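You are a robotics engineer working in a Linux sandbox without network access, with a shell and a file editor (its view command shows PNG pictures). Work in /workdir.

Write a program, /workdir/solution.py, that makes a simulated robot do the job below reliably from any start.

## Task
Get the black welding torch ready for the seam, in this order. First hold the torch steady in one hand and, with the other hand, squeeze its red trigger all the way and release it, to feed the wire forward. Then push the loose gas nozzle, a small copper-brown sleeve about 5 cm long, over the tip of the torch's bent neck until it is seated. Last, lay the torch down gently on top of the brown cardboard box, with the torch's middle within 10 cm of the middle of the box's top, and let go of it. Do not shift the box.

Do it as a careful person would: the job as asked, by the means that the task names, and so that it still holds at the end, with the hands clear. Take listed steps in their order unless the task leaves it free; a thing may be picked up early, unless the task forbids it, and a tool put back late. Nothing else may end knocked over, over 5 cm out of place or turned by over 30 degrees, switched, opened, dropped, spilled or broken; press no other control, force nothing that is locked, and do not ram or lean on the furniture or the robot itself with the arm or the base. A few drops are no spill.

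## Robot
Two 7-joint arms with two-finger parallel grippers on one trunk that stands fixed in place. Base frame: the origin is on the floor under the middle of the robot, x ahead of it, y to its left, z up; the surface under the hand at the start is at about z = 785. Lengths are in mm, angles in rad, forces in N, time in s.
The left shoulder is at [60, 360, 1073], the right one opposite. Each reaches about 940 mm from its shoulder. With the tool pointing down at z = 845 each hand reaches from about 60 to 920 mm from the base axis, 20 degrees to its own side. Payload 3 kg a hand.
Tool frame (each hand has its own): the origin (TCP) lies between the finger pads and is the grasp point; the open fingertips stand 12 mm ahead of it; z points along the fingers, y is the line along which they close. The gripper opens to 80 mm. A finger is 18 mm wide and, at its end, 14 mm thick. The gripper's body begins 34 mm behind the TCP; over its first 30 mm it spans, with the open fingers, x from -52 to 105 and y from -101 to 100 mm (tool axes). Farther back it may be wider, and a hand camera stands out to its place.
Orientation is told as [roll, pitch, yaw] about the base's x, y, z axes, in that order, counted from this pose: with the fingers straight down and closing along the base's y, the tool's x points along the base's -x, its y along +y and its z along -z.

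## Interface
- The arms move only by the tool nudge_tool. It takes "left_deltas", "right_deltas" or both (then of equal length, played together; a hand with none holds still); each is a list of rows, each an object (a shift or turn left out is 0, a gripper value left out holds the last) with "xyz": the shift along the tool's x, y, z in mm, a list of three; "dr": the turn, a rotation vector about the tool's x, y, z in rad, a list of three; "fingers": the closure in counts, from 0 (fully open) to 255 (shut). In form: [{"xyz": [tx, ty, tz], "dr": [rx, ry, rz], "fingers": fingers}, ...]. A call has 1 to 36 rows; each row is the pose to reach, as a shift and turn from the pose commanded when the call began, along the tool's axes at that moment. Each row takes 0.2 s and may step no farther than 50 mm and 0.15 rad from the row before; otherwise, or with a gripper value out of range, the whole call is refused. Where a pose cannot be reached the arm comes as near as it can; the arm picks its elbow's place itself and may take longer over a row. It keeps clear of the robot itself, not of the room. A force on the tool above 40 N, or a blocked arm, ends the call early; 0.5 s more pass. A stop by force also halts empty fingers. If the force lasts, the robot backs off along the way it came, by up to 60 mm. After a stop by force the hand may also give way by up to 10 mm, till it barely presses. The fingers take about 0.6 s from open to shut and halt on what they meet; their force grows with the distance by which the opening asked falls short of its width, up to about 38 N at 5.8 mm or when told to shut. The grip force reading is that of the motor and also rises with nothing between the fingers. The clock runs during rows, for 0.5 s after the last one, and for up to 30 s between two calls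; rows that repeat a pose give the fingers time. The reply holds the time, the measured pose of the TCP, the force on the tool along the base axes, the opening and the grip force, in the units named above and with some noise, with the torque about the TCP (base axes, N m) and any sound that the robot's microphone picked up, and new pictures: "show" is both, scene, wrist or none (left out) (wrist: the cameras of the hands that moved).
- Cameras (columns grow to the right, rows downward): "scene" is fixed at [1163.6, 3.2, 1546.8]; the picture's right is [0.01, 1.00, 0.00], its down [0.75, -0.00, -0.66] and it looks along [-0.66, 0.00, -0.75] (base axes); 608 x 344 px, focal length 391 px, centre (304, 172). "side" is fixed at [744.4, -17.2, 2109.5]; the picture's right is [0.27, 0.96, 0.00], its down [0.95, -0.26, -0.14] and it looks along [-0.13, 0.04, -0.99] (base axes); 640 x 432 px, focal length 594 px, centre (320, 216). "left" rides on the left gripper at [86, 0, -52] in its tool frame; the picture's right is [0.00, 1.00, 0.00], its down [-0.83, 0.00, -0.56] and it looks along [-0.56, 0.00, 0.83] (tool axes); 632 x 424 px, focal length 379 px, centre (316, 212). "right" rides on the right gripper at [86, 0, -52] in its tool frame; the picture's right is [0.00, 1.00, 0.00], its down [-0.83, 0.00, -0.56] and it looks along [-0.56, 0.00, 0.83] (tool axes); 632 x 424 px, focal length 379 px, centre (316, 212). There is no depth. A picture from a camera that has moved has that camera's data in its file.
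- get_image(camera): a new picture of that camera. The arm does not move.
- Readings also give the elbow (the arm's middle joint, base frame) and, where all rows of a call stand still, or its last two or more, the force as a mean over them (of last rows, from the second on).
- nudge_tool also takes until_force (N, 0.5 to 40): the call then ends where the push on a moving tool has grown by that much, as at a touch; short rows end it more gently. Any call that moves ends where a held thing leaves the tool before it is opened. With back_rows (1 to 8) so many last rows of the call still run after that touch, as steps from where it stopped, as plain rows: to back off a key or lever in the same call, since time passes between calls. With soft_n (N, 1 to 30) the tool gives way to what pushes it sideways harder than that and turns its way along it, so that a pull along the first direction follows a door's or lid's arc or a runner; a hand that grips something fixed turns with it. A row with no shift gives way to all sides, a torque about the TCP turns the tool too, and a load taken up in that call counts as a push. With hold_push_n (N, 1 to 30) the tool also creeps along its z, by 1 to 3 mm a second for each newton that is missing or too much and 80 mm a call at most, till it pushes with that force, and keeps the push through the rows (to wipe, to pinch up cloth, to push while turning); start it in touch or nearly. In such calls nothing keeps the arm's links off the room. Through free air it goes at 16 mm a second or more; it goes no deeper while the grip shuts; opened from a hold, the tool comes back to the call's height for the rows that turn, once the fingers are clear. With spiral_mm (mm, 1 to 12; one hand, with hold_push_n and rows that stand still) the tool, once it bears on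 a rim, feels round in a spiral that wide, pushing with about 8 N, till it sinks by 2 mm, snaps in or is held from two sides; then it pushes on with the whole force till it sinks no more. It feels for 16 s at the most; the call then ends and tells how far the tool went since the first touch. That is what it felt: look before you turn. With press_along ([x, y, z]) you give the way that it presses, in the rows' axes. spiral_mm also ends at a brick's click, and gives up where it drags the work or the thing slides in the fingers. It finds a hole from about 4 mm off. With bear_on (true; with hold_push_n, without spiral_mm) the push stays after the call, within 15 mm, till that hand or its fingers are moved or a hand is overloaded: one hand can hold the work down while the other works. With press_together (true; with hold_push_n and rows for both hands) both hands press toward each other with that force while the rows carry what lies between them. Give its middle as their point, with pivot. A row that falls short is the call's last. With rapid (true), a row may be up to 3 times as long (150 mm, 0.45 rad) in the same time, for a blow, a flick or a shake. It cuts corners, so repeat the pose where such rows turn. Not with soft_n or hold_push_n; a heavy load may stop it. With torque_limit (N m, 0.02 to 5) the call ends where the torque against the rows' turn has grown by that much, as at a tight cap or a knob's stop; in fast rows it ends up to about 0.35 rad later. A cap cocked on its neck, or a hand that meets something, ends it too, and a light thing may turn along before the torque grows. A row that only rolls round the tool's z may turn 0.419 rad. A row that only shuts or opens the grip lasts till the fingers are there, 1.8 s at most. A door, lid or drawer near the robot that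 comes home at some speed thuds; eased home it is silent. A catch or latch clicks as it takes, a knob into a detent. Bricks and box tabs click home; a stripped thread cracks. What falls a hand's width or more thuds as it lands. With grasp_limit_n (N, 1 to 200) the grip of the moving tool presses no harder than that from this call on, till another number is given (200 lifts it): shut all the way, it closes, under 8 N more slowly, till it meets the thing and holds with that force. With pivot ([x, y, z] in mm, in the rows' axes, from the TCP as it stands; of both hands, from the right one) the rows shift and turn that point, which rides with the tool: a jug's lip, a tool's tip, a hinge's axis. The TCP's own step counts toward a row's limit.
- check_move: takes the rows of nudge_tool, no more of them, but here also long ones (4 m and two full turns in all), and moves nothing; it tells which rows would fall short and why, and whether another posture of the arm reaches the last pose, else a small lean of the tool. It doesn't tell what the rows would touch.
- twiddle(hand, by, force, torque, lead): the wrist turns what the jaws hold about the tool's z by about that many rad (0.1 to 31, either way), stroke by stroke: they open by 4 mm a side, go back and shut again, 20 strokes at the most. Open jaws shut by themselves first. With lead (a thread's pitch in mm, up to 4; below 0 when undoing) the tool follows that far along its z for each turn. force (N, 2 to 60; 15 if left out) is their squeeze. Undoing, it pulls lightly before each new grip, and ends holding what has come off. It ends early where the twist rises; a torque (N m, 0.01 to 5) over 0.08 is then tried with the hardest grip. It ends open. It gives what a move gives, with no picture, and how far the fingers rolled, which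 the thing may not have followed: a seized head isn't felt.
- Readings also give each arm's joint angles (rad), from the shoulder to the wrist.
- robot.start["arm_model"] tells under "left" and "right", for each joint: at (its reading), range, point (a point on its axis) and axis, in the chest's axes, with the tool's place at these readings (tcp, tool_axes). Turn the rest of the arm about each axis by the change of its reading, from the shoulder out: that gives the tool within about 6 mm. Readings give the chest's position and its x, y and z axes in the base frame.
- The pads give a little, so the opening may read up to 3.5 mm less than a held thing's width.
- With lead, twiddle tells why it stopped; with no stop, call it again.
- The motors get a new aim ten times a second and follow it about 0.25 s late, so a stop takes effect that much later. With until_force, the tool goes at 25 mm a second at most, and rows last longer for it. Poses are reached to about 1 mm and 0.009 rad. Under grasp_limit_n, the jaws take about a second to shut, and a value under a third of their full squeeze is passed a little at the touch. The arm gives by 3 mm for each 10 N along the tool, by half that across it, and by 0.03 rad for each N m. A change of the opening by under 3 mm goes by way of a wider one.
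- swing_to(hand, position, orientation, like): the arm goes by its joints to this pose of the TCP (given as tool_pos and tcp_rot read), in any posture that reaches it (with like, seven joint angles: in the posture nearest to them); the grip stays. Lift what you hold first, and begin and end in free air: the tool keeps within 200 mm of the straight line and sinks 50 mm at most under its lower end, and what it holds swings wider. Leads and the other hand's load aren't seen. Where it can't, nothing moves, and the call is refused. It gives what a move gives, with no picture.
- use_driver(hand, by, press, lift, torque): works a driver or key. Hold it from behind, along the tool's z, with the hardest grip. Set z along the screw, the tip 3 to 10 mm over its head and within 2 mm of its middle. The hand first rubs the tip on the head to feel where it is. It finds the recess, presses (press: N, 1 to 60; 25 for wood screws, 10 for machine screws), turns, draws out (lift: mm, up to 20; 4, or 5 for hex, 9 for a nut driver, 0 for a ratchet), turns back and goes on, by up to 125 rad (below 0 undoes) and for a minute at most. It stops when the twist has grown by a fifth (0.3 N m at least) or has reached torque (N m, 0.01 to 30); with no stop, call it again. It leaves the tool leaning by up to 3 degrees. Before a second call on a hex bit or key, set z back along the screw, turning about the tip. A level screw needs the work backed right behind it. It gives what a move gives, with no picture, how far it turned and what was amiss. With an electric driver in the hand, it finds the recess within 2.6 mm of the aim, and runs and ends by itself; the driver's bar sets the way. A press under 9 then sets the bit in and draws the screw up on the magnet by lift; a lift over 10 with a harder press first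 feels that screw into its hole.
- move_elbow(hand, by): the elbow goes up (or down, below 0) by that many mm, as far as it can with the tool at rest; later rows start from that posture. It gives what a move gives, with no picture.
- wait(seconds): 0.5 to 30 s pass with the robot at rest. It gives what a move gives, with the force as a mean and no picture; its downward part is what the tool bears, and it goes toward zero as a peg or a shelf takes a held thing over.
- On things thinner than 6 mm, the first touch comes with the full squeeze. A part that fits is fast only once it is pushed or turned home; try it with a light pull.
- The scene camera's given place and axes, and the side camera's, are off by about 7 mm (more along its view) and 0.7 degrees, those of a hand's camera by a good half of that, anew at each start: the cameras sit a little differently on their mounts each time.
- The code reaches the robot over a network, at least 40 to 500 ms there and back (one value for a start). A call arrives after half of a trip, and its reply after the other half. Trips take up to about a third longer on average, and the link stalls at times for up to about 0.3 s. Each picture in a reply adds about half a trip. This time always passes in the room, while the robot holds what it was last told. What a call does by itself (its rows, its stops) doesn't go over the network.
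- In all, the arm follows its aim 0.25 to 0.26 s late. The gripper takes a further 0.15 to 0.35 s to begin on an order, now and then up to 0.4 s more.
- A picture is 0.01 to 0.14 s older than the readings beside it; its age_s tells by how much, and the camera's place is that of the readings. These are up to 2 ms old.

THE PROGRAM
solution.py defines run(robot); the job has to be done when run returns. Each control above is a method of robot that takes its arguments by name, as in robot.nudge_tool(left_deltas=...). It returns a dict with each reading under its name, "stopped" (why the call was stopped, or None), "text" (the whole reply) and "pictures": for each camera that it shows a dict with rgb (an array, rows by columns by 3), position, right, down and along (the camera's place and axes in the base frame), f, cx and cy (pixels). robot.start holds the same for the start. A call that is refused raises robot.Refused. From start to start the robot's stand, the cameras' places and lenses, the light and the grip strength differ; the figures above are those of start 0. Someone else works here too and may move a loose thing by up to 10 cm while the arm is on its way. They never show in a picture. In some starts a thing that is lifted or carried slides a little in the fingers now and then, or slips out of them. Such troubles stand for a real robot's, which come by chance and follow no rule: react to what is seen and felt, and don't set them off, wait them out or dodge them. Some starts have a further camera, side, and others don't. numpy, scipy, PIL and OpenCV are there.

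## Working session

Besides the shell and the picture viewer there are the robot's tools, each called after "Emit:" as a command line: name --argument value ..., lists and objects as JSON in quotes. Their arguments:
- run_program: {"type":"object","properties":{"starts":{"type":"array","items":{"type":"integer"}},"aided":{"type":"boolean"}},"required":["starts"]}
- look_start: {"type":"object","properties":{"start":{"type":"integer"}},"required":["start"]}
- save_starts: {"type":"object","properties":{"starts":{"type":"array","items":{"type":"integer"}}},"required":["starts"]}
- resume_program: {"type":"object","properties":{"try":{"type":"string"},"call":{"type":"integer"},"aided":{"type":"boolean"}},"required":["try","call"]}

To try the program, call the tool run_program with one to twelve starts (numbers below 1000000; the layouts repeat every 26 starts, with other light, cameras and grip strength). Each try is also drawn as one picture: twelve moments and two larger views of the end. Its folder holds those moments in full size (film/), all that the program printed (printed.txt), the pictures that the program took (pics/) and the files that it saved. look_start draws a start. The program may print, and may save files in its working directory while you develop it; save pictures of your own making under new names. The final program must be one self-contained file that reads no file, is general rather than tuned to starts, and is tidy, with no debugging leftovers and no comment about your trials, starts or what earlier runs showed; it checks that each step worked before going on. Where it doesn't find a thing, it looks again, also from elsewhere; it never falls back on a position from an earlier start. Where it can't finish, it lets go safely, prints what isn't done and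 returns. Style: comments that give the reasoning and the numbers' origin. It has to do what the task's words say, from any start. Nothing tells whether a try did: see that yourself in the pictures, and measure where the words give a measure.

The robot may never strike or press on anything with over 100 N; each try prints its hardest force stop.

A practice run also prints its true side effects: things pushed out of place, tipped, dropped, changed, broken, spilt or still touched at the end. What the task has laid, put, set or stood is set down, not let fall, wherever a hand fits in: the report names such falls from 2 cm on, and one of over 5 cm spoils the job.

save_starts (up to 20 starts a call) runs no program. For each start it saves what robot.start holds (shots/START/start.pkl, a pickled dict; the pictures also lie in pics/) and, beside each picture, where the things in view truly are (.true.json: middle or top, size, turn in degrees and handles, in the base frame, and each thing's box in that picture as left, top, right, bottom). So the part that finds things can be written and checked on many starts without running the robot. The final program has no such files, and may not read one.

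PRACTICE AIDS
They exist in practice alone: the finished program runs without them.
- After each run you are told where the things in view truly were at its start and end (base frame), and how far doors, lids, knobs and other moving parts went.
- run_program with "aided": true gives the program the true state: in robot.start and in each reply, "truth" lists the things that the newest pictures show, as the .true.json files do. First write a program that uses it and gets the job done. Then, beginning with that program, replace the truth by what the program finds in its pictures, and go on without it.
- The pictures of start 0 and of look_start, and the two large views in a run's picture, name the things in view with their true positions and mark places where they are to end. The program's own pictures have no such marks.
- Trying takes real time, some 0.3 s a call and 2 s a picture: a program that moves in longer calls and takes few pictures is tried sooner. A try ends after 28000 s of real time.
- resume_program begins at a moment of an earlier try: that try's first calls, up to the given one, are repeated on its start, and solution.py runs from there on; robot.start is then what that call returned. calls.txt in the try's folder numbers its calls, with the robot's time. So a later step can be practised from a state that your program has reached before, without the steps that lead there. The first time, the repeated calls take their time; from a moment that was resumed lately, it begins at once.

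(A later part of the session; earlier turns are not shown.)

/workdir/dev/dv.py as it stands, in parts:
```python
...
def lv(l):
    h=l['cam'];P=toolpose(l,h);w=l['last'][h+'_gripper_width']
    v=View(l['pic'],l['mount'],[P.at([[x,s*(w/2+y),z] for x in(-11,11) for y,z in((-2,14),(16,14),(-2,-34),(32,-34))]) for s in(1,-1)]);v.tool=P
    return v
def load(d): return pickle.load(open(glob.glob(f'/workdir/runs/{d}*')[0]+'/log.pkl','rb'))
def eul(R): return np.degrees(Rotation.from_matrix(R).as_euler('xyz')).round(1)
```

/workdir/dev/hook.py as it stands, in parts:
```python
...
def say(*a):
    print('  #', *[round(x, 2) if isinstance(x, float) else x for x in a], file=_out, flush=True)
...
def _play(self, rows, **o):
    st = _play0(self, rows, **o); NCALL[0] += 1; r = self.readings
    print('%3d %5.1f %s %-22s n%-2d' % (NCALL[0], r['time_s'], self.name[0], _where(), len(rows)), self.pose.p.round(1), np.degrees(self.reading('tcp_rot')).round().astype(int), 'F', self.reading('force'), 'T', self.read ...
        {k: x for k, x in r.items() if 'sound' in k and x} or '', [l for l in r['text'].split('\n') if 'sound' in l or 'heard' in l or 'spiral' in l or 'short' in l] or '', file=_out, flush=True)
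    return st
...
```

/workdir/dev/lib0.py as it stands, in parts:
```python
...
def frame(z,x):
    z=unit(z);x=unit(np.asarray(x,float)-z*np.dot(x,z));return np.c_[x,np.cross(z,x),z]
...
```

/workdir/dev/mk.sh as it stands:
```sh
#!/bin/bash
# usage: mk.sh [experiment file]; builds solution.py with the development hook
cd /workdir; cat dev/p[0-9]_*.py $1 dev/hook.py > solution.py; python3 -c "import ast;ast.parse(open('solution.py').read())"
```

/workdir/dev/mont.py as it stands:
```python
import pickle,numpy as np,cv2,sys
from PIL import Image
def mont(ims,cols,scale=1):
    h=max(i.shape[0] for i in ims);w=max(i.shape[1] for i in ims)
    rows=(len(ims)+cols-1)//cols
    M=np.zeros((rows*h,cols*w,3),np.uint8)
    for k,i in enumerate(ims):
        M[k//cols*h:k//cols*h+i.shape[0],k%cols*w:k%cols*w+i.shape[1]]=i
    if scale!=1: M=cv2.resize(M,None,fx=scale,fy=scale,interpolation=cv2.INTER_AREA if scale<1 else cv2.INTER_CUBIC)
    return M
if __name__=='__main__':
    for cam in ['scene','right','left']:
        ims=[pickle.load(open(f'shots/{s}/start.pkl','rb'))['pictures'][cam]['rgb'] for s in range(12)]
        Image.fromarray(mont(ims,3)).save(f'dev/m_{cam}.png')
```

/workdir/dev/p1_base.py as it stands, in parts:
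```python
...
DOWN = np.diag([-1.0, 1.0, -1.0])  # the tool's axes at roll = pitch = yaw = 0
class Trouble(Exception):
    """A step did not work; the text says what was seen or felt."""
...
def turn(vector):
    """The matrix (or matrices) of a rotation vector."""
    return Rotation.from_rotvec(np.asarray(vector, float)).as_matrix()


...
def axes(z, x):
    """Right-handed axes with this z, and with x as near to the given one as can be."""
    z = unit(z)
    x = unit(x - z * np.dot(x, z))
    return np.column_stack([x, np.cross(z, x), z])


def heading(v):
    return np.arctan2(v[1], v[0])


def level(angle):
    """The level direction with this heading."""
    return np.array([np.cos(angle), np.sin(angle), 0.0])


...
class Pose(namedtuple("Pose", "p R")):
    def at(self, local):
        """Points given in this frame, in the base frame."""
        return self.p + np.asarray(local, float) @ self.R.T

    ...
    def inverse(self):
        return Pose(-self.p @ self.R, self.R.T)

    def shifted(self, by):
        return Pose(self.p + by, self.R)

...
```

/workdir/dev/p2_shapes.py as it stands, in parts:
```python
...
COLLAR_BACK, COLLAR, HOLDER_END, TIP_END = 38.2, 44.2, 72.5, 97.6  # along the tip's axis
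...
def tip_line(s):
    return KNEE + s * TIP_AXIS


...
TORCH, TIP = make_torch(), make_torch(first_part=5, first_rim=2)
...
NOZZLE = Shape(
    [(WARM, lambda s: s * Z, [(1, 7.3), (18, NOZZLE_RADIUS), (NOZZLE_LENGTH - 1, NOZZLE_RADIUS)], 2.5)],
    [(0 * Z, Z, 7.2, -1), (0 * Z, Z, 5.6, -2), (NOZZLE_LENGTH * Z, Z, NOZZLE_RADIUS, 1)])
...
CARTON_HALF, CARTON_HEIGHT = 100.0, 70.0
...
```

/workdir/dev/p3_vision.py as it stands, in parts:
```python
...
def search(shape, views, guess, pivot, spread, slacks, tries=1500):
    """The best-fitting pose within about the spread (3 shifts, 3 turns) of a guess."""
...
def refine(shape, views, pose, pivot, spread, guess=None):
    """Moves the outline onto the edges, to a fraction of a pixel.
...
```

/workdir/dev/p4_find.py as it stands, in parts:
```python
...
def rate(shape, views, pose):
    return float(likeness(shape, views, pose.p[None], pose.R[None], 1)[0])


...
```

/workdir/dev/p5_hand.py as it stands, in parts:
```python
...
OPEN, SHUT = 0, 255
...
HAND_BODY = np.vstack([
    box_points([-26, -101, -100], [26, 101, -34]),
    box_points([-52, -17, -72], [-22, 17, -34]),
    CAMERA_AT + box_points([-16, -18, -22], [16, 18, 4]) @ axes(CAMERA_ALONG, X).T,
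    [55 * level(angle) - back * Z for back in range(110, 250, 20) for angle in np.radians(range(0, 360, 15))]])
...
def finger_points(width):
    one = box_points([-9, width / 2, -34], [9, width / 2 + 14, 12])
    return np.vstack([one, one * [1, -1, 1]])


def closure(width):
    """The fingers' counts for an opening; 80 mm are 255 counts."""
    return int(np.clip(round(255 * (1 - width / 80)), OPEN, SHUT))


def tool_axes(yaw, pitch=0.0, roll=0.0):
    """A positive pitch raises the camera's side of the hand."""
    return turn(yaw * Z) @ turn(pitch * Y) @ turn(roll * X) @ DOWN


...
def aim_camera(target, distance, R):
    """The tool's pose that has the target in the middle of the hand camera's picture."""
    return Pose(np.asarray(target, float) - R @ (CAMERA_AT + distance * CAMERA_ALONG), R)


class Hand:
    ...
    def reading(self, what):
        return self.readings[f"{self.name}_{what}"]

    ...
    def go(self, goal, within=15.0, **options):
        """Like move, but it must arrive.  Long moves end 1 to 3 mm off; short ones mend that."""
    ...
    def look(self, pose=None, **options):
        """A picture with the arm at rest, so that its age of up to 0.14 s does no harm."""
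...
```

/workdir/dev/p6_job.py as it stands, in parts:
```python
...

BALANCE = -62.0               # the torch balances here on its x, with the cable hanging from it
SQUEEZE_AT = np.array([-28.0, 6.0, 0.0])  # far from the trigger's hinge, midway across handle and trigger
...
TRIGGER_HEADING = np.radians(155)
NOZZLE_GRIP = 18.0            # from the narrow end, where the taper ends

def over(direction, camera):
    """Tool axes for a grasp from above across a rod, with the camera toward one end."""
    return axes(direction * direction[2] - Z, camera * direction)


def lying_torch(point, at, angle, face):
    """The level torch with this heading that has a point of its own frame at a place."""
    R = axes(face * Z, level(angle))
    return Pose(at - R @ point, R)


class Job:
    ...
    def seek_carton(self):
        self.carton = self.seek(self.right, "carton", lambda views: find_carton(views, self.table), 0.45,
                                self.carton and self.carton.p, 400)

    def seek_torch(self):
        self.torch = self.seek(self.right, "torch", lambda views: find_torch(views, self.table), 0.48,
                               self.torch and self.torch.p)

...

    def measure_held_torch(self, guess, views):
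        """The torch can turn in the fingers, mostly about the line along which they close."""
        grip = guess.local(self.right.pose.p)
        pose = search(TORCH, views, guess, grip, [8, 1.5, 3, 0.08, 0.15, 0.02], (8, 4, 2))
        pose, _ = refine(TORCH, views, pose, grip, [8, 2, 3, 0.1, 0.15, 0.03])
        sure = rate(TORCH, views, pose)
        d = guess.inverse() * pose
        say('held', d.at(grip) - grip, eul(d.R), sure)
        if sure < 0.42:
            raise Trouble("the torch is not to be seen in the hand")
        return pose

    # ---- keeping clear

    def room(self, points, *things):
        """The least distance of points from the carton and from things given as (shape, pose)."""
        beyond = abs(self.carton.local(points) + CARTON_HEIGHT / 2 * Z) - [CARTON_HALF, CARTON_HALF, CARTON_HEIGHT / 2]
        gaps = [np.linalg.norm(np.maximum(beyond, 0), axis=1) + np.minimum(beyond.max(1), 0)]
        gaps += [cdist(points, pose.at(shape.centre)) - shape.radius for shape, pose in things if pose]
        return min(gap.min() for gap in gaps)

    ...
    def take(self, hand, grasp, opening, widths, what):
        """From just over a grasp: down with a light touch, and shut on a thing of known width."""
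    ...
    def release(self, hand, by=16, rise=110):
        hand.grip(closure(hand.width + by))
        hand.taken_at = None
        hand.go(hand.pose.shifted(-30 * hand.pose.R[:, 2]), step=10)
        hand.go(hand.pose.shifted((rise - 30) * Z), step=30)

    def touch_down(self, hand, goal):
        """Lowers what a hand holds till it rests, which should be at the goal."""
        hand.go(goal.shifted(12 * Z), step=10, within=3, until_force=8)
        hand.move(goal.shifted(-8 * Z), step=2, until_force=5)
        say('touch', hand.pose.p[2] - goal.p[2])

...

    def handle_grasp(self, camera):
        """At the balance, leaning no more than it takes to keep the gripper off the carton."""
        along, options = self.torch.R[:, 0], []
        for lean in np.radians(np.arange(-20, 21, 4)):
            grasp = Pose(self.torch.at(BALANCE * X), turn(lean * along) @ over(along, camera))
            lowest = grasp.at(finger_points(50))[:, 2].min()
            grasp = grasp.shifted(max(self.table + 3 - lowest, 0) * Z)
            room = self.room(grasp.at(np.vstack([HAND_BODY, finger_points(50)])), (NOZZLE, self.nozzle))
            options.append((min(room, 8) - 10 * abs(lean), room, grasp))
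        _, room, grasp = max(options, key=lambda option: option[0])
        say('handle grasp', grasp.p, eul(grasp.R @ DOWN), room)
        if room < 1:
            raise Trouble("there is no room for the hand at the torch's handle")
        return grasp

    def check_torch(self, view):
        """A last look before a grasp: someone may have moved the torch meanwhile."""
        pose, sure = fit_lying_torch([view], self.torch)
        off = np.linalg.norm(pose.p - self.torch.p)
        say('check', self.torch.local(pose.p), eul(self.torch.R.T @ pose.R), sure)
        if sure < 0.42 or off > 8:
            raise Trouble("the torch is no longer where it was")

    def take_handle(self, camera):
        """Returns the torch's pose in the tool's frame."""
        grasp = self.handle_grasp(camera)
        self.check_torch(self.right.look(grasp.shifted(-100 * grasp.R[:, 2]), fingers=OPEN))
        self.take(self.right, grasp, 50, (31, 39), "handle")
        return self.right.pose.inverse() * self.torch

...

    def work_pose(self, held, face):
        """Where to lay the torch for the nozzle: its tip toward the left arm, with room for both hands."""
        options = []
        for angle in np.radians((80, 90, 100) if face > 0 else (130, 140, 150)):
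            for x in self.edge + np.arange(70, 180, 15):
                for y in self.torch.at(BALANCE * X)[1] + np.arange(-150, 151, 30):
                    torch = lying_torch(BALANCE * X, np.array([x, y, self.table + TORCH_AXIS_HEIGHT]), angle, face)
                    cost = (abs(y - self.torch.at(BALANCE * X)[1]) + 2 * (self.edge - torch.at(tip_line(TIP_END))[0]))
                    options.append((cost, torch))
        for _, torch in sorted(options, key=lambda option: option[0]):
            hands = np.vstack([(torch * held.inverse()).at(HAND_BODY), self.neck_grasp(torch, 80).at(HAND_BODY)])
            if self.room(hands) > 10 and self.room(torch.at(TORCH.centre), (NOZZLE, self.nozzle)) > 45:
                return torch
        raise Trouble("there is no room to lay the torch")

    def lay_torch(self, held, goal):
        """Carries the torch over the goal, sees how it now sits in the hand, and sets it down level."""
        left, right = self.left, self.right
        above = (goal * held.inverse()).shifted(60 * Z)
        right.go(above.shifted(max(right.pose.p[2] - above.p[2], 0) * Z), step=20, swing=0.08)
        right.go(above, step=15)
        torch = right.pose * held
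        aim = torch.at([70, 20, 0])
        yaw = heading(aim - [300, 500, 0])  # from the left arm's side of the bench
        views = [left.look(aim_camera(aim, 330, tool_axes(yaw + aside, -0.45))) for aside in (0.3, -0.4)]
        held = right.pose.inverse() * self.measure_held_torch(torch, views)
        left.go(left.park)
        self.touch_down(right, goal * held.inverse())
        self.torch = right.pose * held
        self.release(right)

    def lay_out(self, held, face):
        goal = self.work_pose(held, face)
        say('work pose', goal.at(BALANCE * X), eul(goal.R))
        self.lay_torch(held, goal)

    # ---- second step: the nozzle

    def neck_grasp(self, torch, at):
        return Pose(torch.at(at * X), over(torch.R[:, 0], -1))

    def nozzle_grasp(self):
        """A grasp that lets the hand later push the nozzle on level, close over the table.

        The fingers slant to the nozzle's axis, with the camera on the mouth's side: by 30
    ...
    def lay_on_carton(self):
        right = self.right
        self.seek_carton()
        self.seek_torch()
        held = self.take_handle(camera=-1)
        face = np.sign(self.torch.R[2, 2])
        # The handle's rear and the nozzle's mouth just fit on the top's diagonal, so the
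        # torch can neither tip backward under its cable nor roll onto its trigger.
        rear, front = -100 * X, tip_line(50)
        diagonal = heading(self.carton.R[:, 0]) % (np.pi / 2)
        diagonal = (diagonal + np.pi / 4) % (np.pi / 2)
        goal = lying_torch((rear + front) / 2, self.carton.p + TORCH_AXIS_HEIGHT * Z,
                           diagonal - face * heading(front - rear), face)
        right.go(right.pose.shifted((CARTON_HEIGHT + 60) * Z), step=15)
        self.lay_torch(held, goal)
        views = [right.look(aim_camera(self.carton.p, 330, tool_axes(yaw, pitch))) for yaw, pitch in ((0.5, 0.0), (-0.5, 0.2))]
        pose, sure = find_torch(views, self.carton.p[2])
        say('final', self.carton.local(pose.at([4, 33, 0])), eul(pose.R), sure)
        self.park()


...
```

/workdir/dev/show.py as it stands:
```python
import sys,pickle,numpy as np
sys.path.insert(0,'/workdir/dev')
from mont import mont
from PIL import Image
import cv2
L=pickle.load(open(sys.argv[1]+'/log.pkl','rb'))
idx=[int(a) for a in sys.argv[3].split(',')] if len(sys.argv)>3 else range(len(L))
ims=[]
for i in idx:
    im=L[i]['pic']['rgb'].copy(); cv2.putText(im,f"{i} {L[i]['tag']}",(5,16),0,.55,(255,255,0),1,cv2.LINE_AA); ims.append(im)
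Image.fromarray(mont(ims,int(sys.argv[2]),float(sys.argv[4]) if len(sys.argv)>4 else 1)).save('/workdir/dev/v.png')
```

View /workdir/runs/006_start0/film.png

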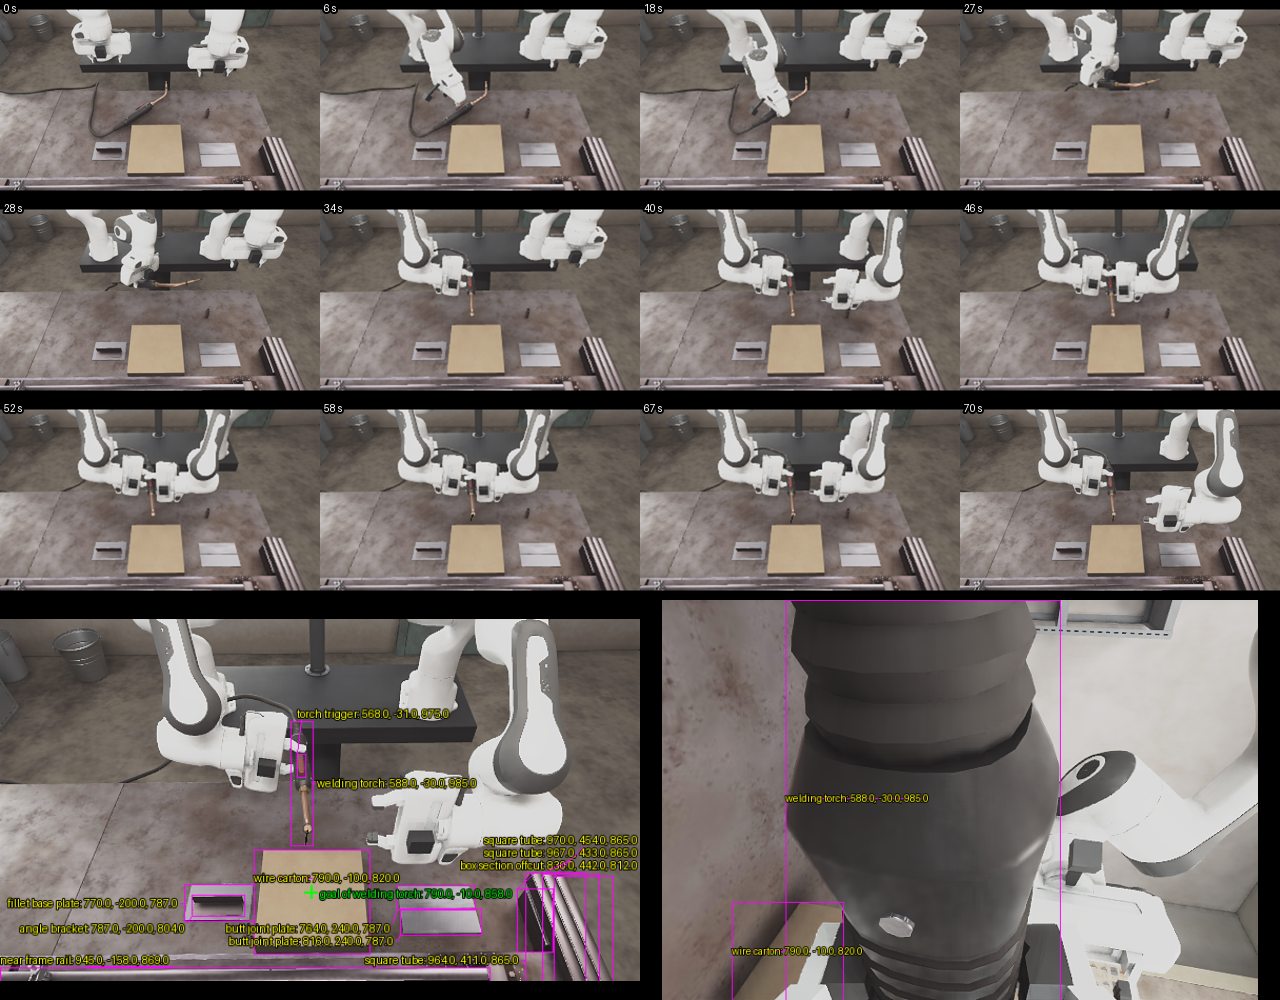

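```bash
cd /workdir; cp dev/p6_job.py dev/old_p6_rolled.txt; python3 - <<'EOF'
s=open('dev/p6_job.py').read()
a=s.index("BALANCE = -62.0"); b=s.index("NOZZLE_GRIP = 18.0")
s=s[:a]+'''BALANCE = -66.0               # the torch balances here on its x, with the cable hanging from it
# For the trigger both hands come from above.  Leaning apart by 15 degrees each, they
# clear each other from 83 mm on, and their cameras still clear the neck and the cable.
APART = np.radians(15)
HOLD_AT = -108.0
SQUEEZE_AT = np.array([-20.0, 6.0, 0.0])  # midway across the handle and the trigger
SQUEEZED = 47.0               # handle and trigger measure 47.5 mm, and 43 with the trigger at its stop
'''+s[b:]
a=s.index("    def handle_grasp(self, camera):"); b=s.index("    def check_torch(self, view):")
s=s[:a]+'''    def handle_grasp(self, at, back):
        """Across the handle, leaning sideways no more than it takes to keep the gripper off the carton."""
        along, options = self.torch.R[:, 0], []
        for lean in np.radians(np.arange(-20, 21, 2)):
            grasp = Pose(self.torch.at(at * X), turn(lean * along) @ over(along, -1) @ turn(-back * Y))
            lowest = grasp.at(finger_points(48))[:, 2].min()
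            grasp = grasp.shifted(max(self.table + 2.5 - lowest, 0) * Z)
            room = self.room(grasp.at(np.vstack([HAND_BODY, finger_points(48)])), (NOZZLE, self.nozzle))
            options.append((min(room, 5) - 10 * abs(lean), room, grasp))
        _, room, grasp = max(options, key=lambda option: option[0])
        say('handle grasp', grasp.p, eul(grasp.R @ DOWN), room)
        if room < 1:
            raise Trouble("there is no room for the hand at the torch's handle")
        return grasp

'''+s[b:]
a=s.index("    def take_handle(self, camera):"); b=s.index("    def work_pose(self")
s=s[:a]+'''    def take_handle(self, at=BALANCE, back=0.0):
        """Returns the torch's pose in the tool's frame."""
        grasp = self.handle_grasp(at, back)
        self.check_torch(self.right.look(grasp.shifted(-100 * grasp.R[:, 2]), fingers=OPEN))
        self.take(self.right, grasp, 48, (31, 40), "handle")
        return self.right.pose.inverse() * self.torch

    # ---- first step: the trigger

    def feed_wire(self):
        left, right = self.left, self.right
        self.seek_carton()
        self.seek_torch()
        goal = self.work_pose()
        say('work pose', goal.at(BALANCE * X), eul(goal.R))
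        held = self.take_handle()
        self.lay_torch(held, goal)
        self.seek_torch()
        goal = lying_torch(BALANCE * X, self.torch.at(BALANCE * X), heading(self.torch.R[:, 0]), np.sign(self.torch.R[2, 2]))
        held = self.take_handle(HOLD_AT, APART)
        right.go((goal * held.inverse()).shifted(50 * Z), step=8)
        held = self.measure_held_torch(held)
        torch = right.pose * held
        down = -np.sign(torch.R[2, 2]) * torch.R[:, 2]
        grasp = Pose(torch.at(SQUEEZE_AT) - 3 * down, axes(down, torch.R[:, 0]) @ turn(-APART * Y))
        say('hand gap', cdist(grasp.at(HAND_BODY), right.pose.at(HAND_BODY)).min())
        left.look(grasp.shifted(-60 * grasp.R[:, 2] + 15 * torch.R[:, 0]), step=25, within=3)
        left.go(grasp, step=6, within=2, until_force=6)
        say('joints', left.reading('joint angles'), right.reading('joint angles'))
        left.look()
        for w in (50, 47, 46, 45, 44, 42):
            left.grip(closure(w)); say(left.width, left.reading('grip_force')); left.look()
        width = left.grip(SHUT); left.look()
        left.grip(OPEN)
        left.go(grasp.shifted(-90 * grasp.R[:, 2] + 20 * torch.R[:, 0]), step=20)
        if not 39 < width < SQUEEZED:
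            raise Trouble(f"the fingers shut to {width} mm, so the trigger was not at its stop")
        left.look(aim_camera(torch.at(tip_line(TIP_END)), 190, tool_axes(-1.2, 0.0)))
        self.lay_torch(held, goal)

'''+s[b:]
s=s.replace("def work_pose(self, held, face):","def work_pose(self):").replace('''        options = []
        for angle in np.radians((80, 90, 100)''','''        face, options = np.sign(self.torch.R[2, 2]), []
        for angle in np.radians((80, 90, 100)''')
s=s.replace("hands = np.vstack([(torch * held.inverse()).at(HAND_BODY), self.neck_grasp(torch, 80).at(HAND_BODY)])","hands = np.vstack([self.neck_grasp(torch, at).at(HAND_BODY) for at in (HOLD_AT - 20, BALANCE, 85)])")
a=s.index("    def measure_held_torch("); b=s.index("    # ---- keeping clear")
s=s[:a]+'''    def measure_held_torch(self, held):
        """The torch can turn in the fingers, mostly about the line along which they close."""
        guess, grip = self.right.pose * held, held.inverse().p
        aim = guess.at([60, 20, 0])
        yaw = heading(aim - [400, 500, 0])  # from the left arm's side of the bench
        views = [self.left.look(aim_camera(aim, 320, tool_axes(yaw + aside, -0.4))) for aside in (0.35, -0.35)]
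        pose = search(TORCH, views, guess, grip, [8, 1.5, 3, 0.1, 0.2, 0.03], (8, 4, 2))
        pose, _ = refine(TORCH, views, pose, grip, [8, 2, 3, 0.1, 0.15, 0.03])
        sure = rate(TORCH, views, pose)
        d = guess.inverse() * pose
        say('held', d.at(grip) - grip, eul(d.R), sure)
        if sure < 0.42:
            raise Trouble("the torch is not to be seen in the hand")
        return self.right.pose.inverse() * pose

'''+s[b:]
a=s.index("    def lay_torch("); b=s.index("    # ---- second step")
s=s[:a]+'''    def lay_torch(self, held, goal):
        """Carries the torch over the goal, sees how it now sits in the hand, and sets it down level."""
        left, right = self.left, self.right
        above = (goal * held.inverse()).shifted(45 * Z)
        height = max(right.pose.p[2], above.p[2])
        right.go(Pose(np.append(right.pose.p[:2], height), right.pose.R), step=10)
        right.go(Pose(np.append(above.p[:2], height), above.R), step=20, swing=0.08)
        right.go(above, step=15)
        held = self.measure_held_torch(held)
        left.go(left.park)
        self.touch_down(right, goal * held.inverse())
        self.torch = right.pose * held
        self.release(right)

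'''+s[b:]
s=s.replace("held = self.take_handle(camera=-1)","held = self.take_handle()")
s=s.replace("right.go(right.pose.shifted((CARTON_HEIGHT + 60) * Z), step=15)\n        ","")
open('dev/p6_job.py','w').write(s)
s=open('dev/hook.py').read()
s=s.replace("    return v\n","""    for t in self.readings.get('truth', []):
        if t['name'] == 'torch trigger': say('      truth w', t['axis'], 'pivot', t['pivot'], 'now', t['now'])
    return v
""")
s=s.replace("'w', self.width,","'w', self.width, self.reading('grip_force'),")
open('dev/hook.py','w').write(s)
EOF
python3 - <<'EOF'
exec(open('/workdir/dev/dv.py').read())
u=level(1.4);R=over(u,-1)@turn(-APART*Y);print(R.T@u,R[:,0],R[:,2])
T=lying_torch(0*X,0*X,0,1)
for D in (80,85,88,95):
    r=Pose(-D*X,over(X,-1)@turn(-APART*Y));l=Pose(np.array([0,6,3.]),over(X,1)@turn(-APART*Y))
    print(D,cdist(r.at(HAND_BODY),l.at(HAND_BODY)).min(),l.at(HAND_BODY)[:,2].min())
EOF
dev/mk.sh
```

```text
[-0.966 -0.     0.259] [-0.164 -0.952 -0.259] [ 0.044  0.255 -0.966]
80 6.456937808704167 15.941429700440997
85 6.483721705585399 15.941429700440997
88 7.9936913846438395 15.941429700440997
95 13.598045073231873 15.941429700440997
```

Emit:
run_program --starts '[201]' --aided true

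```text
start 201: the program ran to its end; ended at 246 s after 119 calls; force stops 0; side effects: none; picture: runs/018_start201/film.png
truly, at the start (base frame, mm): welding torch middle [531.0, -124.0, 804.0], turned -90.0 degrees; torch trigger middle [552.0, -134.0, 803.0], turned to -0.0 degrees (shut 0.0, open 8.0); wire carton middle [790.0, -60.0, 820.0], turned -90.0 degrees; gas nozzle middle [600.0, 170.0, 811.0], turned -90.0 degrees; angle bracket middle [787.0, -250.0, 804.0], turned -90.0 degrees; fillet base plate middle [770.0, -250.0, 787.0], turned -90.0 degrees; butt joint plate middle [764.0, 190.0, 787.0], turned -90.0 degrees; butt joint plate middle [816.0, 190.0, 787.0], turned -90.0 degrees; near frame rail middle [945.0, -208.0, 869.0], turned -90.0 degrees; box section offcut middle [830.0, 392.0, 812.0], turned 0.0 degrees
truly, at the end (base frame, mm): welding torch middle [506.0, -86.0, 799.0], turned -137.0 degrees; torch trigger middle [513.0, -107.0, 800.0], turned to -0.0 degrees (shut 0.0, open 8.0); wire carton middle [790.0, -60.0, 820.0], turned -90.0 degrees; gas nozzle middle [515.0, 164.0, 811.0], turned -43.0 degrees; angle bracket middle [787.0, -250.0, 804.0], turned -90.0 degrees; fillet base plate middle [770.0, -250.0, 787.0], turned -90.0 degrees
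truly, parts that move: torch trigger turns from 0 (shut) to 8 (open) degrees: -0 at the start, -0 to 8 on the way, -0 at the end
Trouble: the left hand stopped: stopped in row 12 (left hand): the held thing left the tool; the commanded pose is now the measured one
```

```bash
cd /workdir; cat > dev/tr.sh <<'EOF'
#!/bin/bash
# tr.sh run from to : trace without the picture calls
f=$(ls -d /workdir/runs/$1*|head -1)/trace.txt
awk -v a=${2:-0} -v b=${3:-9999} '$1 ~ /^[0-9]+$/ {n=$1} n>=a && n<=b' $f | grep -av " pic  *$" | sed -e 's/  */ /g' -e 's/, /,/g' -e 's/\[ /[/g' | cut -c1-${4:-190}
EOF
chmod +x dev/tr.sh; dev/tr.sh 018 22 112
```

```text
 22 58.3 r seek<seek_torch n11 [545.5 -98.1 1026.8] [0 20 -29] F [-0.8,0.7,-0.1] T [0.0,0.0,0.04] w 79.8 0.0 
 # truth w [0.01,0.01,1.0] pivot [542.0,-115.0,803.0] now -0.0
 24 62.1 r seek<seek_torch n11 [472.1 -151.9 1005.5] [0 0 29] F [0.1,-0.6,1.2] T [-0.02,0.0,0.01] w 79.8 0.1 
 # truth w [0.01,0.01,1.0] pivot [542.0,-115.0,803.0] now -0.0
 # seek torch [559.81 -105.63 803.77] [2. 0.1 130.3] 0.61
 # work pose [536.96 -155.94 803.81] [0. 0. 80.]
 # handle grasp [602.53 -155.94 806.97] [-12. 0.1 130.3] 7.01
 26 68.4 r take_handle<feed_wire n17 [588.8 -170.5 904.8] [-12 0 130] F [-0.9,0.1,0.4] T [0.01,0.01,0.03] w 79.8 0.0 
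 # truth w [0.01,0.01,1.0] pivot [542.0,-115.0,803.0] now -0.0
 # check [-1.25 -0.08 0. ] [2.1 -0.1 0. ] 0.55
 28 73.5 r take<take_handle n8 [598.1 -160.2 828.7] [-12 0 130] F [0.4,-0.9,-0.3] T [-0.02,-0.01,-0.01] w 48.4 0.0 
 29 74.5 r take<take_handle n2 [598.8 -158.3 828.8] [-12 0 130] F [0.4,-0.2,-0.1] T [-0.02,0.0,-0.01] w 48.4 0.2 
 30 76.5 r take<take_handle n7 [602.1 -155.7 806.5] [-12 0 130] F [0.4,-0.7,-0.8] T [0.0,0.01,0.03] w 48.4 0.1 
 31 78.4 r grip<take n2 [602.1 -155.7 806.5] [-12 0 130] F [0.7,-0.6,0.3] T [0.06,0.02,-0.05] w 35.6 25.9 
 32 80.4 r lay_torch<feed_wire n7 [603.1 -156.5 851.5] [-12 0 131] F [-1.0,-0.3,-5.4] T [0.05,-0.05,-0.09] w 35.6 26.5 
 33 83.8 r lay_torch<feed_wire n14 [536. -155.2 851.5] [-14 0 80] F [0.3,-1.3,-5.3] T [-0.09,-0.25,0.23] w 35.1 25.6 
 34 85.0 r lay_torch<feed_wire n2 [537.5 -155.2 851.6] [-14 0 80] F [0.1,-0.7,-5.2] T [-0.11,-0.2,0.21] w 35.1 26.2 
 35 87.8 l measure_held_torch<lay_torch n11 [444.1 110.6 1008. ] [0 -23 -55] F [0.2,0.1,-0.1] T [0.0,0.02,-0.01] w 80.0 0.1 
 # truth w [-0.11,-0.03,0.99] pivot [528.0,-83.0,849.0] now -0.0
 37 91.0 l measure_held_torch<lay_torch n8 [555.6 140.3 1007.4] [0 -23 -95] F [0.4,-0.3,-0.2] T [0.0,-0.02,0.04] w 80.0 0.0 
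 # truth w [-0.11,-0.03,0.99] pivot [528.0,-83.0,849.0] now -0.0
 # held [-0.25 0.75 -0.09] [-4.9 -2.1 2.1] 0.64
 39 96.7 l lay_torch<feed_wire n17 [480. 380.1 1101.1] [0 0 0] F [0.7,-0.8,0.3] T [0.0,0.04,0.01] w 80.0 0.1 
 40 98.8 r touch_down<lay_torch n6 [537.3 -155.2 817.8] [-9 2 78] F [-0.4,-0.7,-4.7] T [-0.36,-0.13,0.24] w 35.1 26.1 
 41 100.9 r touch_down<lay_torch n12 [537.7 -156.2 809.5] [-9 2 78] F [0.0,-2.1,-3.0] T [-0.27,-0.13,0.27] w 35.1 25.5 stopped in row 7 (right hand): the force on the tool changed by as much
 # touch 3.12
 42 102.2 r grip<release n2 [537.5 -154.8 809.6] [-9 2 78] F [0.9,0.2,0.0] T [-0.02,0.02,-0.02] w 51.4 0.1 
 43 104.0 r release<lay_torch n6 [532.5 -153.8 838.7] [-9 2 78] F [-0.4,-0.1,0.1] T [0.0,-0.02,-0.04] w 51.4 0.1 
 44 105.6 r release<lay_torch n5 [533.4 -152.3 918.2] [-9 2 78] F [0.3,0.8,0.4] T [-0.02,-0.01,0.01] w 51.4 0.1 
 45 110.0 r seek<seek_torch n19 [532.2 -83.4 1027.1] [0 20 -29] F [-0.1,-0.4,-0.1] T [0.04,0.01,-0.01] w 51.4 0.0 
 # truth w [-0.12,0.05,0.99] pivot [528.0,-86.0,800.0] now -0.0
 47 113.8 r seek<seek_torch n11 [461.5 -138.8 1006.2] [0 0 28] F [0.3,-0.7,0.1] T [0.01,0.0,0.02] w 51.4 0.0 
 # truth w [-0.12,0.05,0.99] pivot [528.0,-86.0,800.0] now -0.0
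 # seek torch [546.28 -93.64 803.56] [-7.3 1.7 80.7] 0.74
 # handle grasp [528.9 -200.18 806.76] [0. -13.3 80.7] 70.77
 49 119.0 r take_handle<feed_wire n10 [525. -222.4 904.7] [0 -13 81] F [0.2,-0.7,0.5] T [0.01,0.02,0.01] w 80.0 0.2 
 # truth w [-0.12,0.05,0.99] pivot [528.0,-86.0,800.0] now -0.0
 # check [-0.2 -0.59 0.19] [1.5 0.2 0. ] 0.71
 51 124.2 r take<take_handle n8 [528.3 -206.6 827.4] [0 -13 81] F [-0.5,-0.6,0.1] T [0.01,0.0,-0.03] w 48.1 0.1 
 52 125.2 r take<take_handle n2 [529.1 -205. 828.3] [0 -13 81] F [0.4,-0.7,0.5] T [-0.02,-0.02,0.02] w 48.1 0.1 
 53 126.2 r take<take_handle n2 [528. -205.7 828.3] [0 -13 81] F [0.4,1.1,0.0] T [0.02,0.0,-0.01] w 48.1 0.0 
 54 128.2 r take<take_handle n7 [528.4 -199.4 806.7] [0 -13 80] F [-0.4,-0.1,-0.1] T [-0.03,0.04,0.04] w 48.1 0.0 
 55 130.1 r grip<take n2 [528.4 -199.6 806.7] [0 -13 81] F [0.4,-0.3,0.0] T [0.03,-0.02,0.04] w 36.8 26.1 
 56 132.5 r feed_wire n9 [528.9 -199.9 855.9] [7 -14 79] F [0.1,-0.9,-6.5] T [-0.22,-0.27,0.27] w 36.8 26.6 
 57 135.3 l measure_held_torch<feed_wire n11 [439.4 107.7 1015.2] [0 -23 -56] F [0.0,-0.2,-0.1] T [0.01,0.02,0.02] w 80.0 0.0 
 # truth w [0.04,0.19,0.98] pivot [521.0,-89.0,833.0] now -0.0
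 59 138.6 l measure_held_torch<feed_wire n8 [553.9 136.6 1014.2] [0 -23 -95] F [0.3,0.5,-0.1] T [0.01,-0.01,-0.03] w 80.0 0.1 
 # truth w [0.04,0.19,0.98] pivot [521.0,-89.0,832.0] now -0.0
 # held [-0.03 1.33 0.75] [3.5 11.9 2.9] 0.77
 # hand gap 15.62
 61 143.3 l feed_wire n12 [540. -71.9 891.4] [-3 -27 -96] F [0.4,-0.2,-0.3] T [0.01,0.01,0.01] w 80.0 0.1 
 # truth w [0.04,0.19,0.98] pivot [521.0,-89.0,832.0] now -0.0
 63 147.9 l feed_wire n13 [531.7 -113. 840.6] [-3 -27 -96] F [0.1,0.2,0.7] T [0.0,0.01,0.0] w 80.0 0.0 
 # joints [1.124,0.672,-0.433,1.833,1.127,0.74,-1.765] [2.293,-0.513,-2.091,2.405,-0.323,0.525,-0.958]
 # truth w [0.04,0.2,0.98] pivot [521.0,-89.0,832.0] now -0.0
 65 150.3 l grip<feed_wire n2 [531.8 -113. 840.5] [-3 -27 -96] F [0.0,-0.2,0.5] T [-0.01,0.06,0.0] w 50.0 0.0 
 # 50.0 0.0
 # truth w [0.04,0.2,0.98] pivot [521.0,-89.0,832.0] now -0.0
 67 152.8 l grip<feed_wire n2 [532.2 -113. 840.6] [-3 -27 -96] F [1.0,0.5,0.2] T [-0.04,0.0,-0.04] w 48.5 4.0 
 # 48.5 4.0
 # truth w [0.05,0.2,0.98] pivot [520.0,-88.0,833.0] now -0.0
 69 155.4 l grip<feed_wire n2 [532.2 -112.9 840.4] [-3 -27 -96] F [1.5,0.2,-0.3] T [0.03,-0.01,0.05] w 48.4 7.2 
 # 48.4 7.2
 # truth w [0.05,0.2,0.98] pivot [521.0,-88.0,833.0] now 0.7
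 71 157.4 l grip<feed_wire n2 [532.1 -113. 840.4] [-3 -27 -95] F [2.9,0.0,0.4] T [0.02,0.03,0.1] w 47.8 9.6 
 # 47.8 9.6
 # truth w [0.05,0.2,0.98] pivot [520.0,-88.0,833.0] now 1.8
 73 159.4 l grip<feed_wire n2 [532.7 -113.1 840.4] [-3 -27 -95] F [1.9,-0.6,-0.7] T [-0.01,0.04,0.13] w 47.2 11.0 
 # 47.2 11.0
 # truth w [0.05,0.2,0.98] pivot [521.0,-88.0,833.0] now 4.1
 75 162.0 l grip<feed_wire n2 [532.5 -113. 840.4] [-3 -27 -95] F [2.7,-0.3,1.1] T [0.02,0.02,0.23] w 46.5 14.0 ['heard: click']
 # 46.5 14.0
 # truth w [0.05,0.2,0.98] pivot [520.0,-88.0,833.0] now 6.1
 77 164.6 l grip<feed_wire n2 [532.7 -113.1 840.4] [-3 -27 -95] F [3.9,0.5,0.4] T [-0.03,-0.04,0.23] w 45.8 24.8 
 # truth w [0.05,0.2,0.98] pivot [520.0,-88.0,833.0] now 8.0
 79 167.0 l grip<feed_wire n2 [531.9 -113.2 840.2] [-3 -27 -96] F [-0.3,0.5,0.1] T [0.01,-0.01,-0.01] w 80.1 0.0 
 80 169.0 l feed_wire n7 [542.4 -53.2 917.8] [-3 -27 -96] F [0.3,-0.3,0.0] T [0.0,0.0,0.02] w 80.1 0.0 
 81 171.2 l feed_wire n8 [479.5 115.7 902. ] [0 0 -69] F [0.1,-0.4,-0.4] T [0.01,0.0,-0.01] w 80.1 0.1 
 # truth w [0.05,0.2,0.98] pivot [521.0,-88.0,832.0] now -0.0
 83 173.2 r lay_torch<feed_wire n2 [528.8 -199.5 855.8] [8 -14 78] F [1.0,-0.6,-5.9] T [-0.2,-0.25,0.28] w 36.8 25.7 
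 84 174.8 r lay_torch<feed_wire n5 [530.1 -201.3 855.6] [5 -27 77] F [0.4,-0.6,-6.3] T [-0.31,-0.23,0.3] w 36.8 26.8 
 85 175.8 r lay_torch<feed_wire n2 [529.7 -198.6 849.6] [5 -27 77] F [1.0,-0.5,-6.7] T [-0.32,-0.24,0.31] w 36.8 26.0 
 86 177.6 l measure_held_torch<lay_torch n6 [440.6 109.2 1011.6] [0 -23 -55] F [-0.5,0.2,0.2] T [-0.01,-0.02,0.01] w 80.1 0.0 
 # truth w [-0.03,-0.01,1.0] pivot [527.0,-85.0,849.0] now -0.0
 88 180.8 l measure_held_torch<lay_torch n8 [549.5 139.1 1011.1] [0 -23 -96] F [0.6,0.0,0.0] T [-0.01,0.0,0.01] w 80.1 0.0 
 # truth w [-0.03,-0.01,1.0] pivot [527.0,-85.0,849.0] now -0.0
 # held [-0.76 0.67 0.04] [-1.1 0.1 -0.3] 0.71
 90 186.6 l lay_torch<feed_wire n17 [480.9 380.4 1099.1] [0 0 0] F [-0.2,0.3,-0.5] T [-0.01,-0.01,0.01] w 80.1 0.1 
 91 188.8 r touch_down<lay_torch n6 [530.3 -199.7 817. ] [6 -26 77] F [0.7,-0.3,-3.4] T [-0.68,0.0,0.28] w 36.8 26.6 
 92 191.2 r touch_down<lay_torch n13 [530.9 -199. 805.6] [7 -26 76] F [-0.3,-0.5,-2.4] T [-0.84,0.1,0.28] w 36.8 25.9 stopped in row 9 (right hand): the force on the tool changed by as much 
 # touch 0.77
 93 192.6 r grip<release n2 [531. -198.7 807.8] [6 -26 77] F [0.1,0.1,6.1] T [-0.73,0.13,0.01] w 52.8 0.0 
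 94 194.2 r release<lay_torch n5 [531.3 -212.3 831.5] [6 -27 77] F [-0.8,-0.2,0.9] T [0.02,0.01,0.0] w 52.8 0.0 
 95 195.8 r release<lay_torch n5 [530.5 -212.7 912.8] [6 -27 77] F [0.1,0.2,-0.2] T [-0.01,-0.02,0.01] w 52.8 0.1 
 96 200.1 r seek<seek_torch n19 [531.4 -84.7 1026.3] [0 20 -29] F [0.5,-0.2,0.3] T [0.01,0.01,0.02] w 52.8 0.1 
 # truth w [-0.12,0.05,0.99] pivot [520.0,-87.0,800.0] now -0.0
 98 204.0 r seek<seek_torch n11 [459. -142.2 1005.7] [0 0 28] F [0.1,-0.8,0.6] T [0.0,0.01,-0.02] w 52.8 0.1 
 # truth w [-0.12,0.05,0.99] pivot [520.0,-87.0,800.0] now -0.0
 # seek torch [538.94 -93.62 803.26] [-7.2 1.6 82.8] 0.73
100 208.5 r fit_nozzle n9 [481.4 -380.5 1098.3] [0 0 0] F [-0.5,-0.4,0.0] T [-0.04,0.01,0.01] w 52.8 0.2 
101 211.0 l seek<seek_nozzle n9 [599.4 170.8 957.9] [0 20 -28] F [0.5,0.3,0.9] T [-0.02,0.01,0.0] w 80.1 0.0 
 # truth w [-0.12,0.05,0.99] pivot [520.0,-87.0,800.0] now -0.0
103 214.9 l seek<seek_nozzle n11 [546.6 141.5 947.6] [0 0 28] F [-0.1,0.2,1.8] T [-0.03,-0.02,-0.01] w 80.1 0.0 
 # truth w [-0.12,0.05,0.99] pivot [520.0,-87.0,800.0] now -0.0
 # seek nozzle [600.04 170.48 837.84] [180. -0. 180.] 0.96
 # nozzle rooms [20. 43. 45. 13. 68. 92. 76. 57. 46.]
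105 218.1 l take_nozzle<fit_nozzle n7 [600.2 170.6 950.6] [0 -30 30] F [0.2,0.0,0.3] T [-0.02,0.01,-0.02] w 60.1 0.0 
106 220.1 l take_nozzle<fit_nozzle n7 [574.4 155.7 872.3] [0 -30 30] F [0.0,-0.5,-0.1] T [0.0,-0.03,0.02] w 60.1 0.1 
 # truth w [-0.12,0.05,0.99] pivot [520.0,-87.0,800.0] now -0.0
 # joints [1.499,0.565,-1.014,2.398,-0.012,0.183,1.162]
 # nozzle check [0.9 0.33 -0.02] 0.8
108 223.5 l take<take_nozzle n5 [590.3 165.3 839. ] [0 -30 30] F [-0.7,0.6,1.1] T [-0.01,0.01,-0.02] w 39.9 0.0 
109 225.5 l take<take_nozzle n7 [601.4 170.9 819.4] [0 -30 30] F [0.3,0.8,0.7] T [-0.01,0.02,-0.01] w 39.9 0.1 
110 227.3 l grip<take n2 [601.5 171. 819.4] [0 -30 30] F [-0.1,-1.4,-0.1] T [-0.02,0.01,-0.01] w 17.6 25.4 
 # truth w [-0.12,0.05,0.99] pivot [520.0,-87.0,800.0] now -0.0
 # held nozzle [0.08 0.23 0.37] [-0.2 0.1 -0. ] 0.73
112 230.4 l fit_nozzle n7 [601. 171. 858.7] [0 -30 30] F [-0.2,0.7,-0.2] T [0.02,-0.01,0.04] w 17.6 26.5 
```

View /workdir/runs/018_start201/film.png

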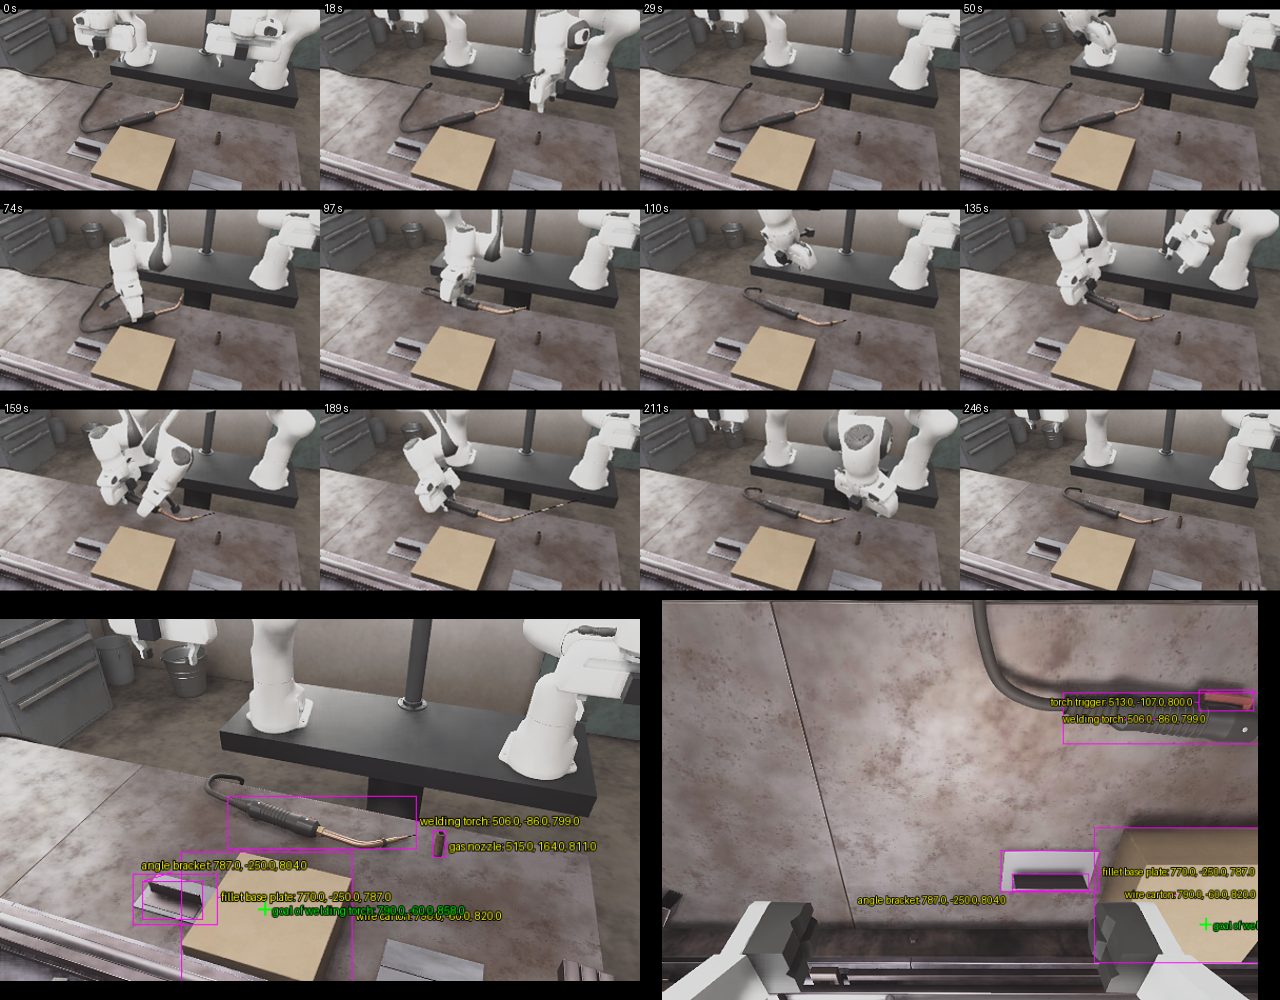

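```bash
cd /workdir; dev/tr.sh 018 113 119 260; grep -a -B3 "held thing" runs/0*/trace.txt runs/0*/printed.txt | grep -av 018_ | cut -c1-260 | head; python3 dev/show.py runs/018_start201 3 19,20,27,28,35,36 0.8
```

```text
113 232.8 l fit_nozzle n9 [602.2 170.9 861.2] [0 0 30] F [-0.4,-0.2,0.0] T [0.05,-0.03,-0.04] w 17.6 25.7 
114 236.1 l fit_nozzle n12 [493.4 177.1 859.5] [0 12 70] F [0.1,0.0,-0.2] T [-0.01,0.0,-0.02] w 0.1 20.1 stopped in row 12 (left hand): the held thing left the tool; the commanded pose is now the measured one 
115 237.5 l grip<release n2 [493.4 177.1 859.5] [0 12 70] F [0.2,-0.5,0.2] T [-0.04,0.0,-0.03] w 16.0 0.1 
116 239.3 l release<let_go n6 [495.4 182.6 888.7] [0 12 70] F [-0.6,-0.6,-0.3] T [-0.01,-0.01,0.0] w 16.0 0.0 
117 240.9 l release<let_go n5 [495. 184.4 969.3] [0 12 70] F [0.1,0.4,-0.2] T [0.02,0.01,0.02] w 16.0 0.0 
118 244.1 l let_go n13 [480.5 378.1 1098.6] [0 0 0] F [-0.3,0.2,0.1] T [0.04,-0.01,0.0] w 79.2 0.0 
119 245.6 r let_go n2 [480.5 -380.5 1100.1] [0 0 0] F [-0.1,-0.1,0.0] T [-0.02,0.02,-0.02] w 80.0 0.1 
runs/010_start0/trace.txt- 27  164.0 l                              n2  [599.8 218.8 877.5] [0.   0.   1.57] F [-0.4, -0.4, 0.2] T [0.0, 0.0, -0.02] w 17.7   
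runs/010_start0/trace.txt-        truth {'name': 'torch trigger', 'centre': [533.0, -12.0, 800.0], 'axis': [-0.12, 0.06, 0.99], 'pivot': [542.0, 8.0, 800.0], 'now': -0.0}
runs/010_start0/trace.txt-        truth {'name': 'gas nozzle', 'centre': [600.0, 220.0, 871.0], 'yaw': -90.0, 'tilt': 0}
runs/010_start0/trace.txt: 28  166.9 l                              n14 [531.9 301.6 926.9] [-0.11  0.71  1.95] F [-1.5, 0.6, 1.0] T [-0.04, -0.03, 0.01] w 0.0  stopped in row 10 (left hand): the held thing left the tool; the commanded pose is now the measured
--
--
runs/010_start0/printed.txt-    ~~~~^^^^^^^^^^^^^^^^^^^^^^^^^^^^^^^^^^^^^^^^^^^^^^^^^^^^^^^^^^^^
runs/010_start0/printed.txt-  File "solution.py", line 637, in go
runs/010_start0/printed.txt-    raise Trouble(f"the {self.name} hand was {stopped}")
runs/010_start0/printed.txt:<run_path>.Trouble: the left hand was stopped in row 10 (left hand): the held thing left the tool; the commanded pose is now the measured one
```

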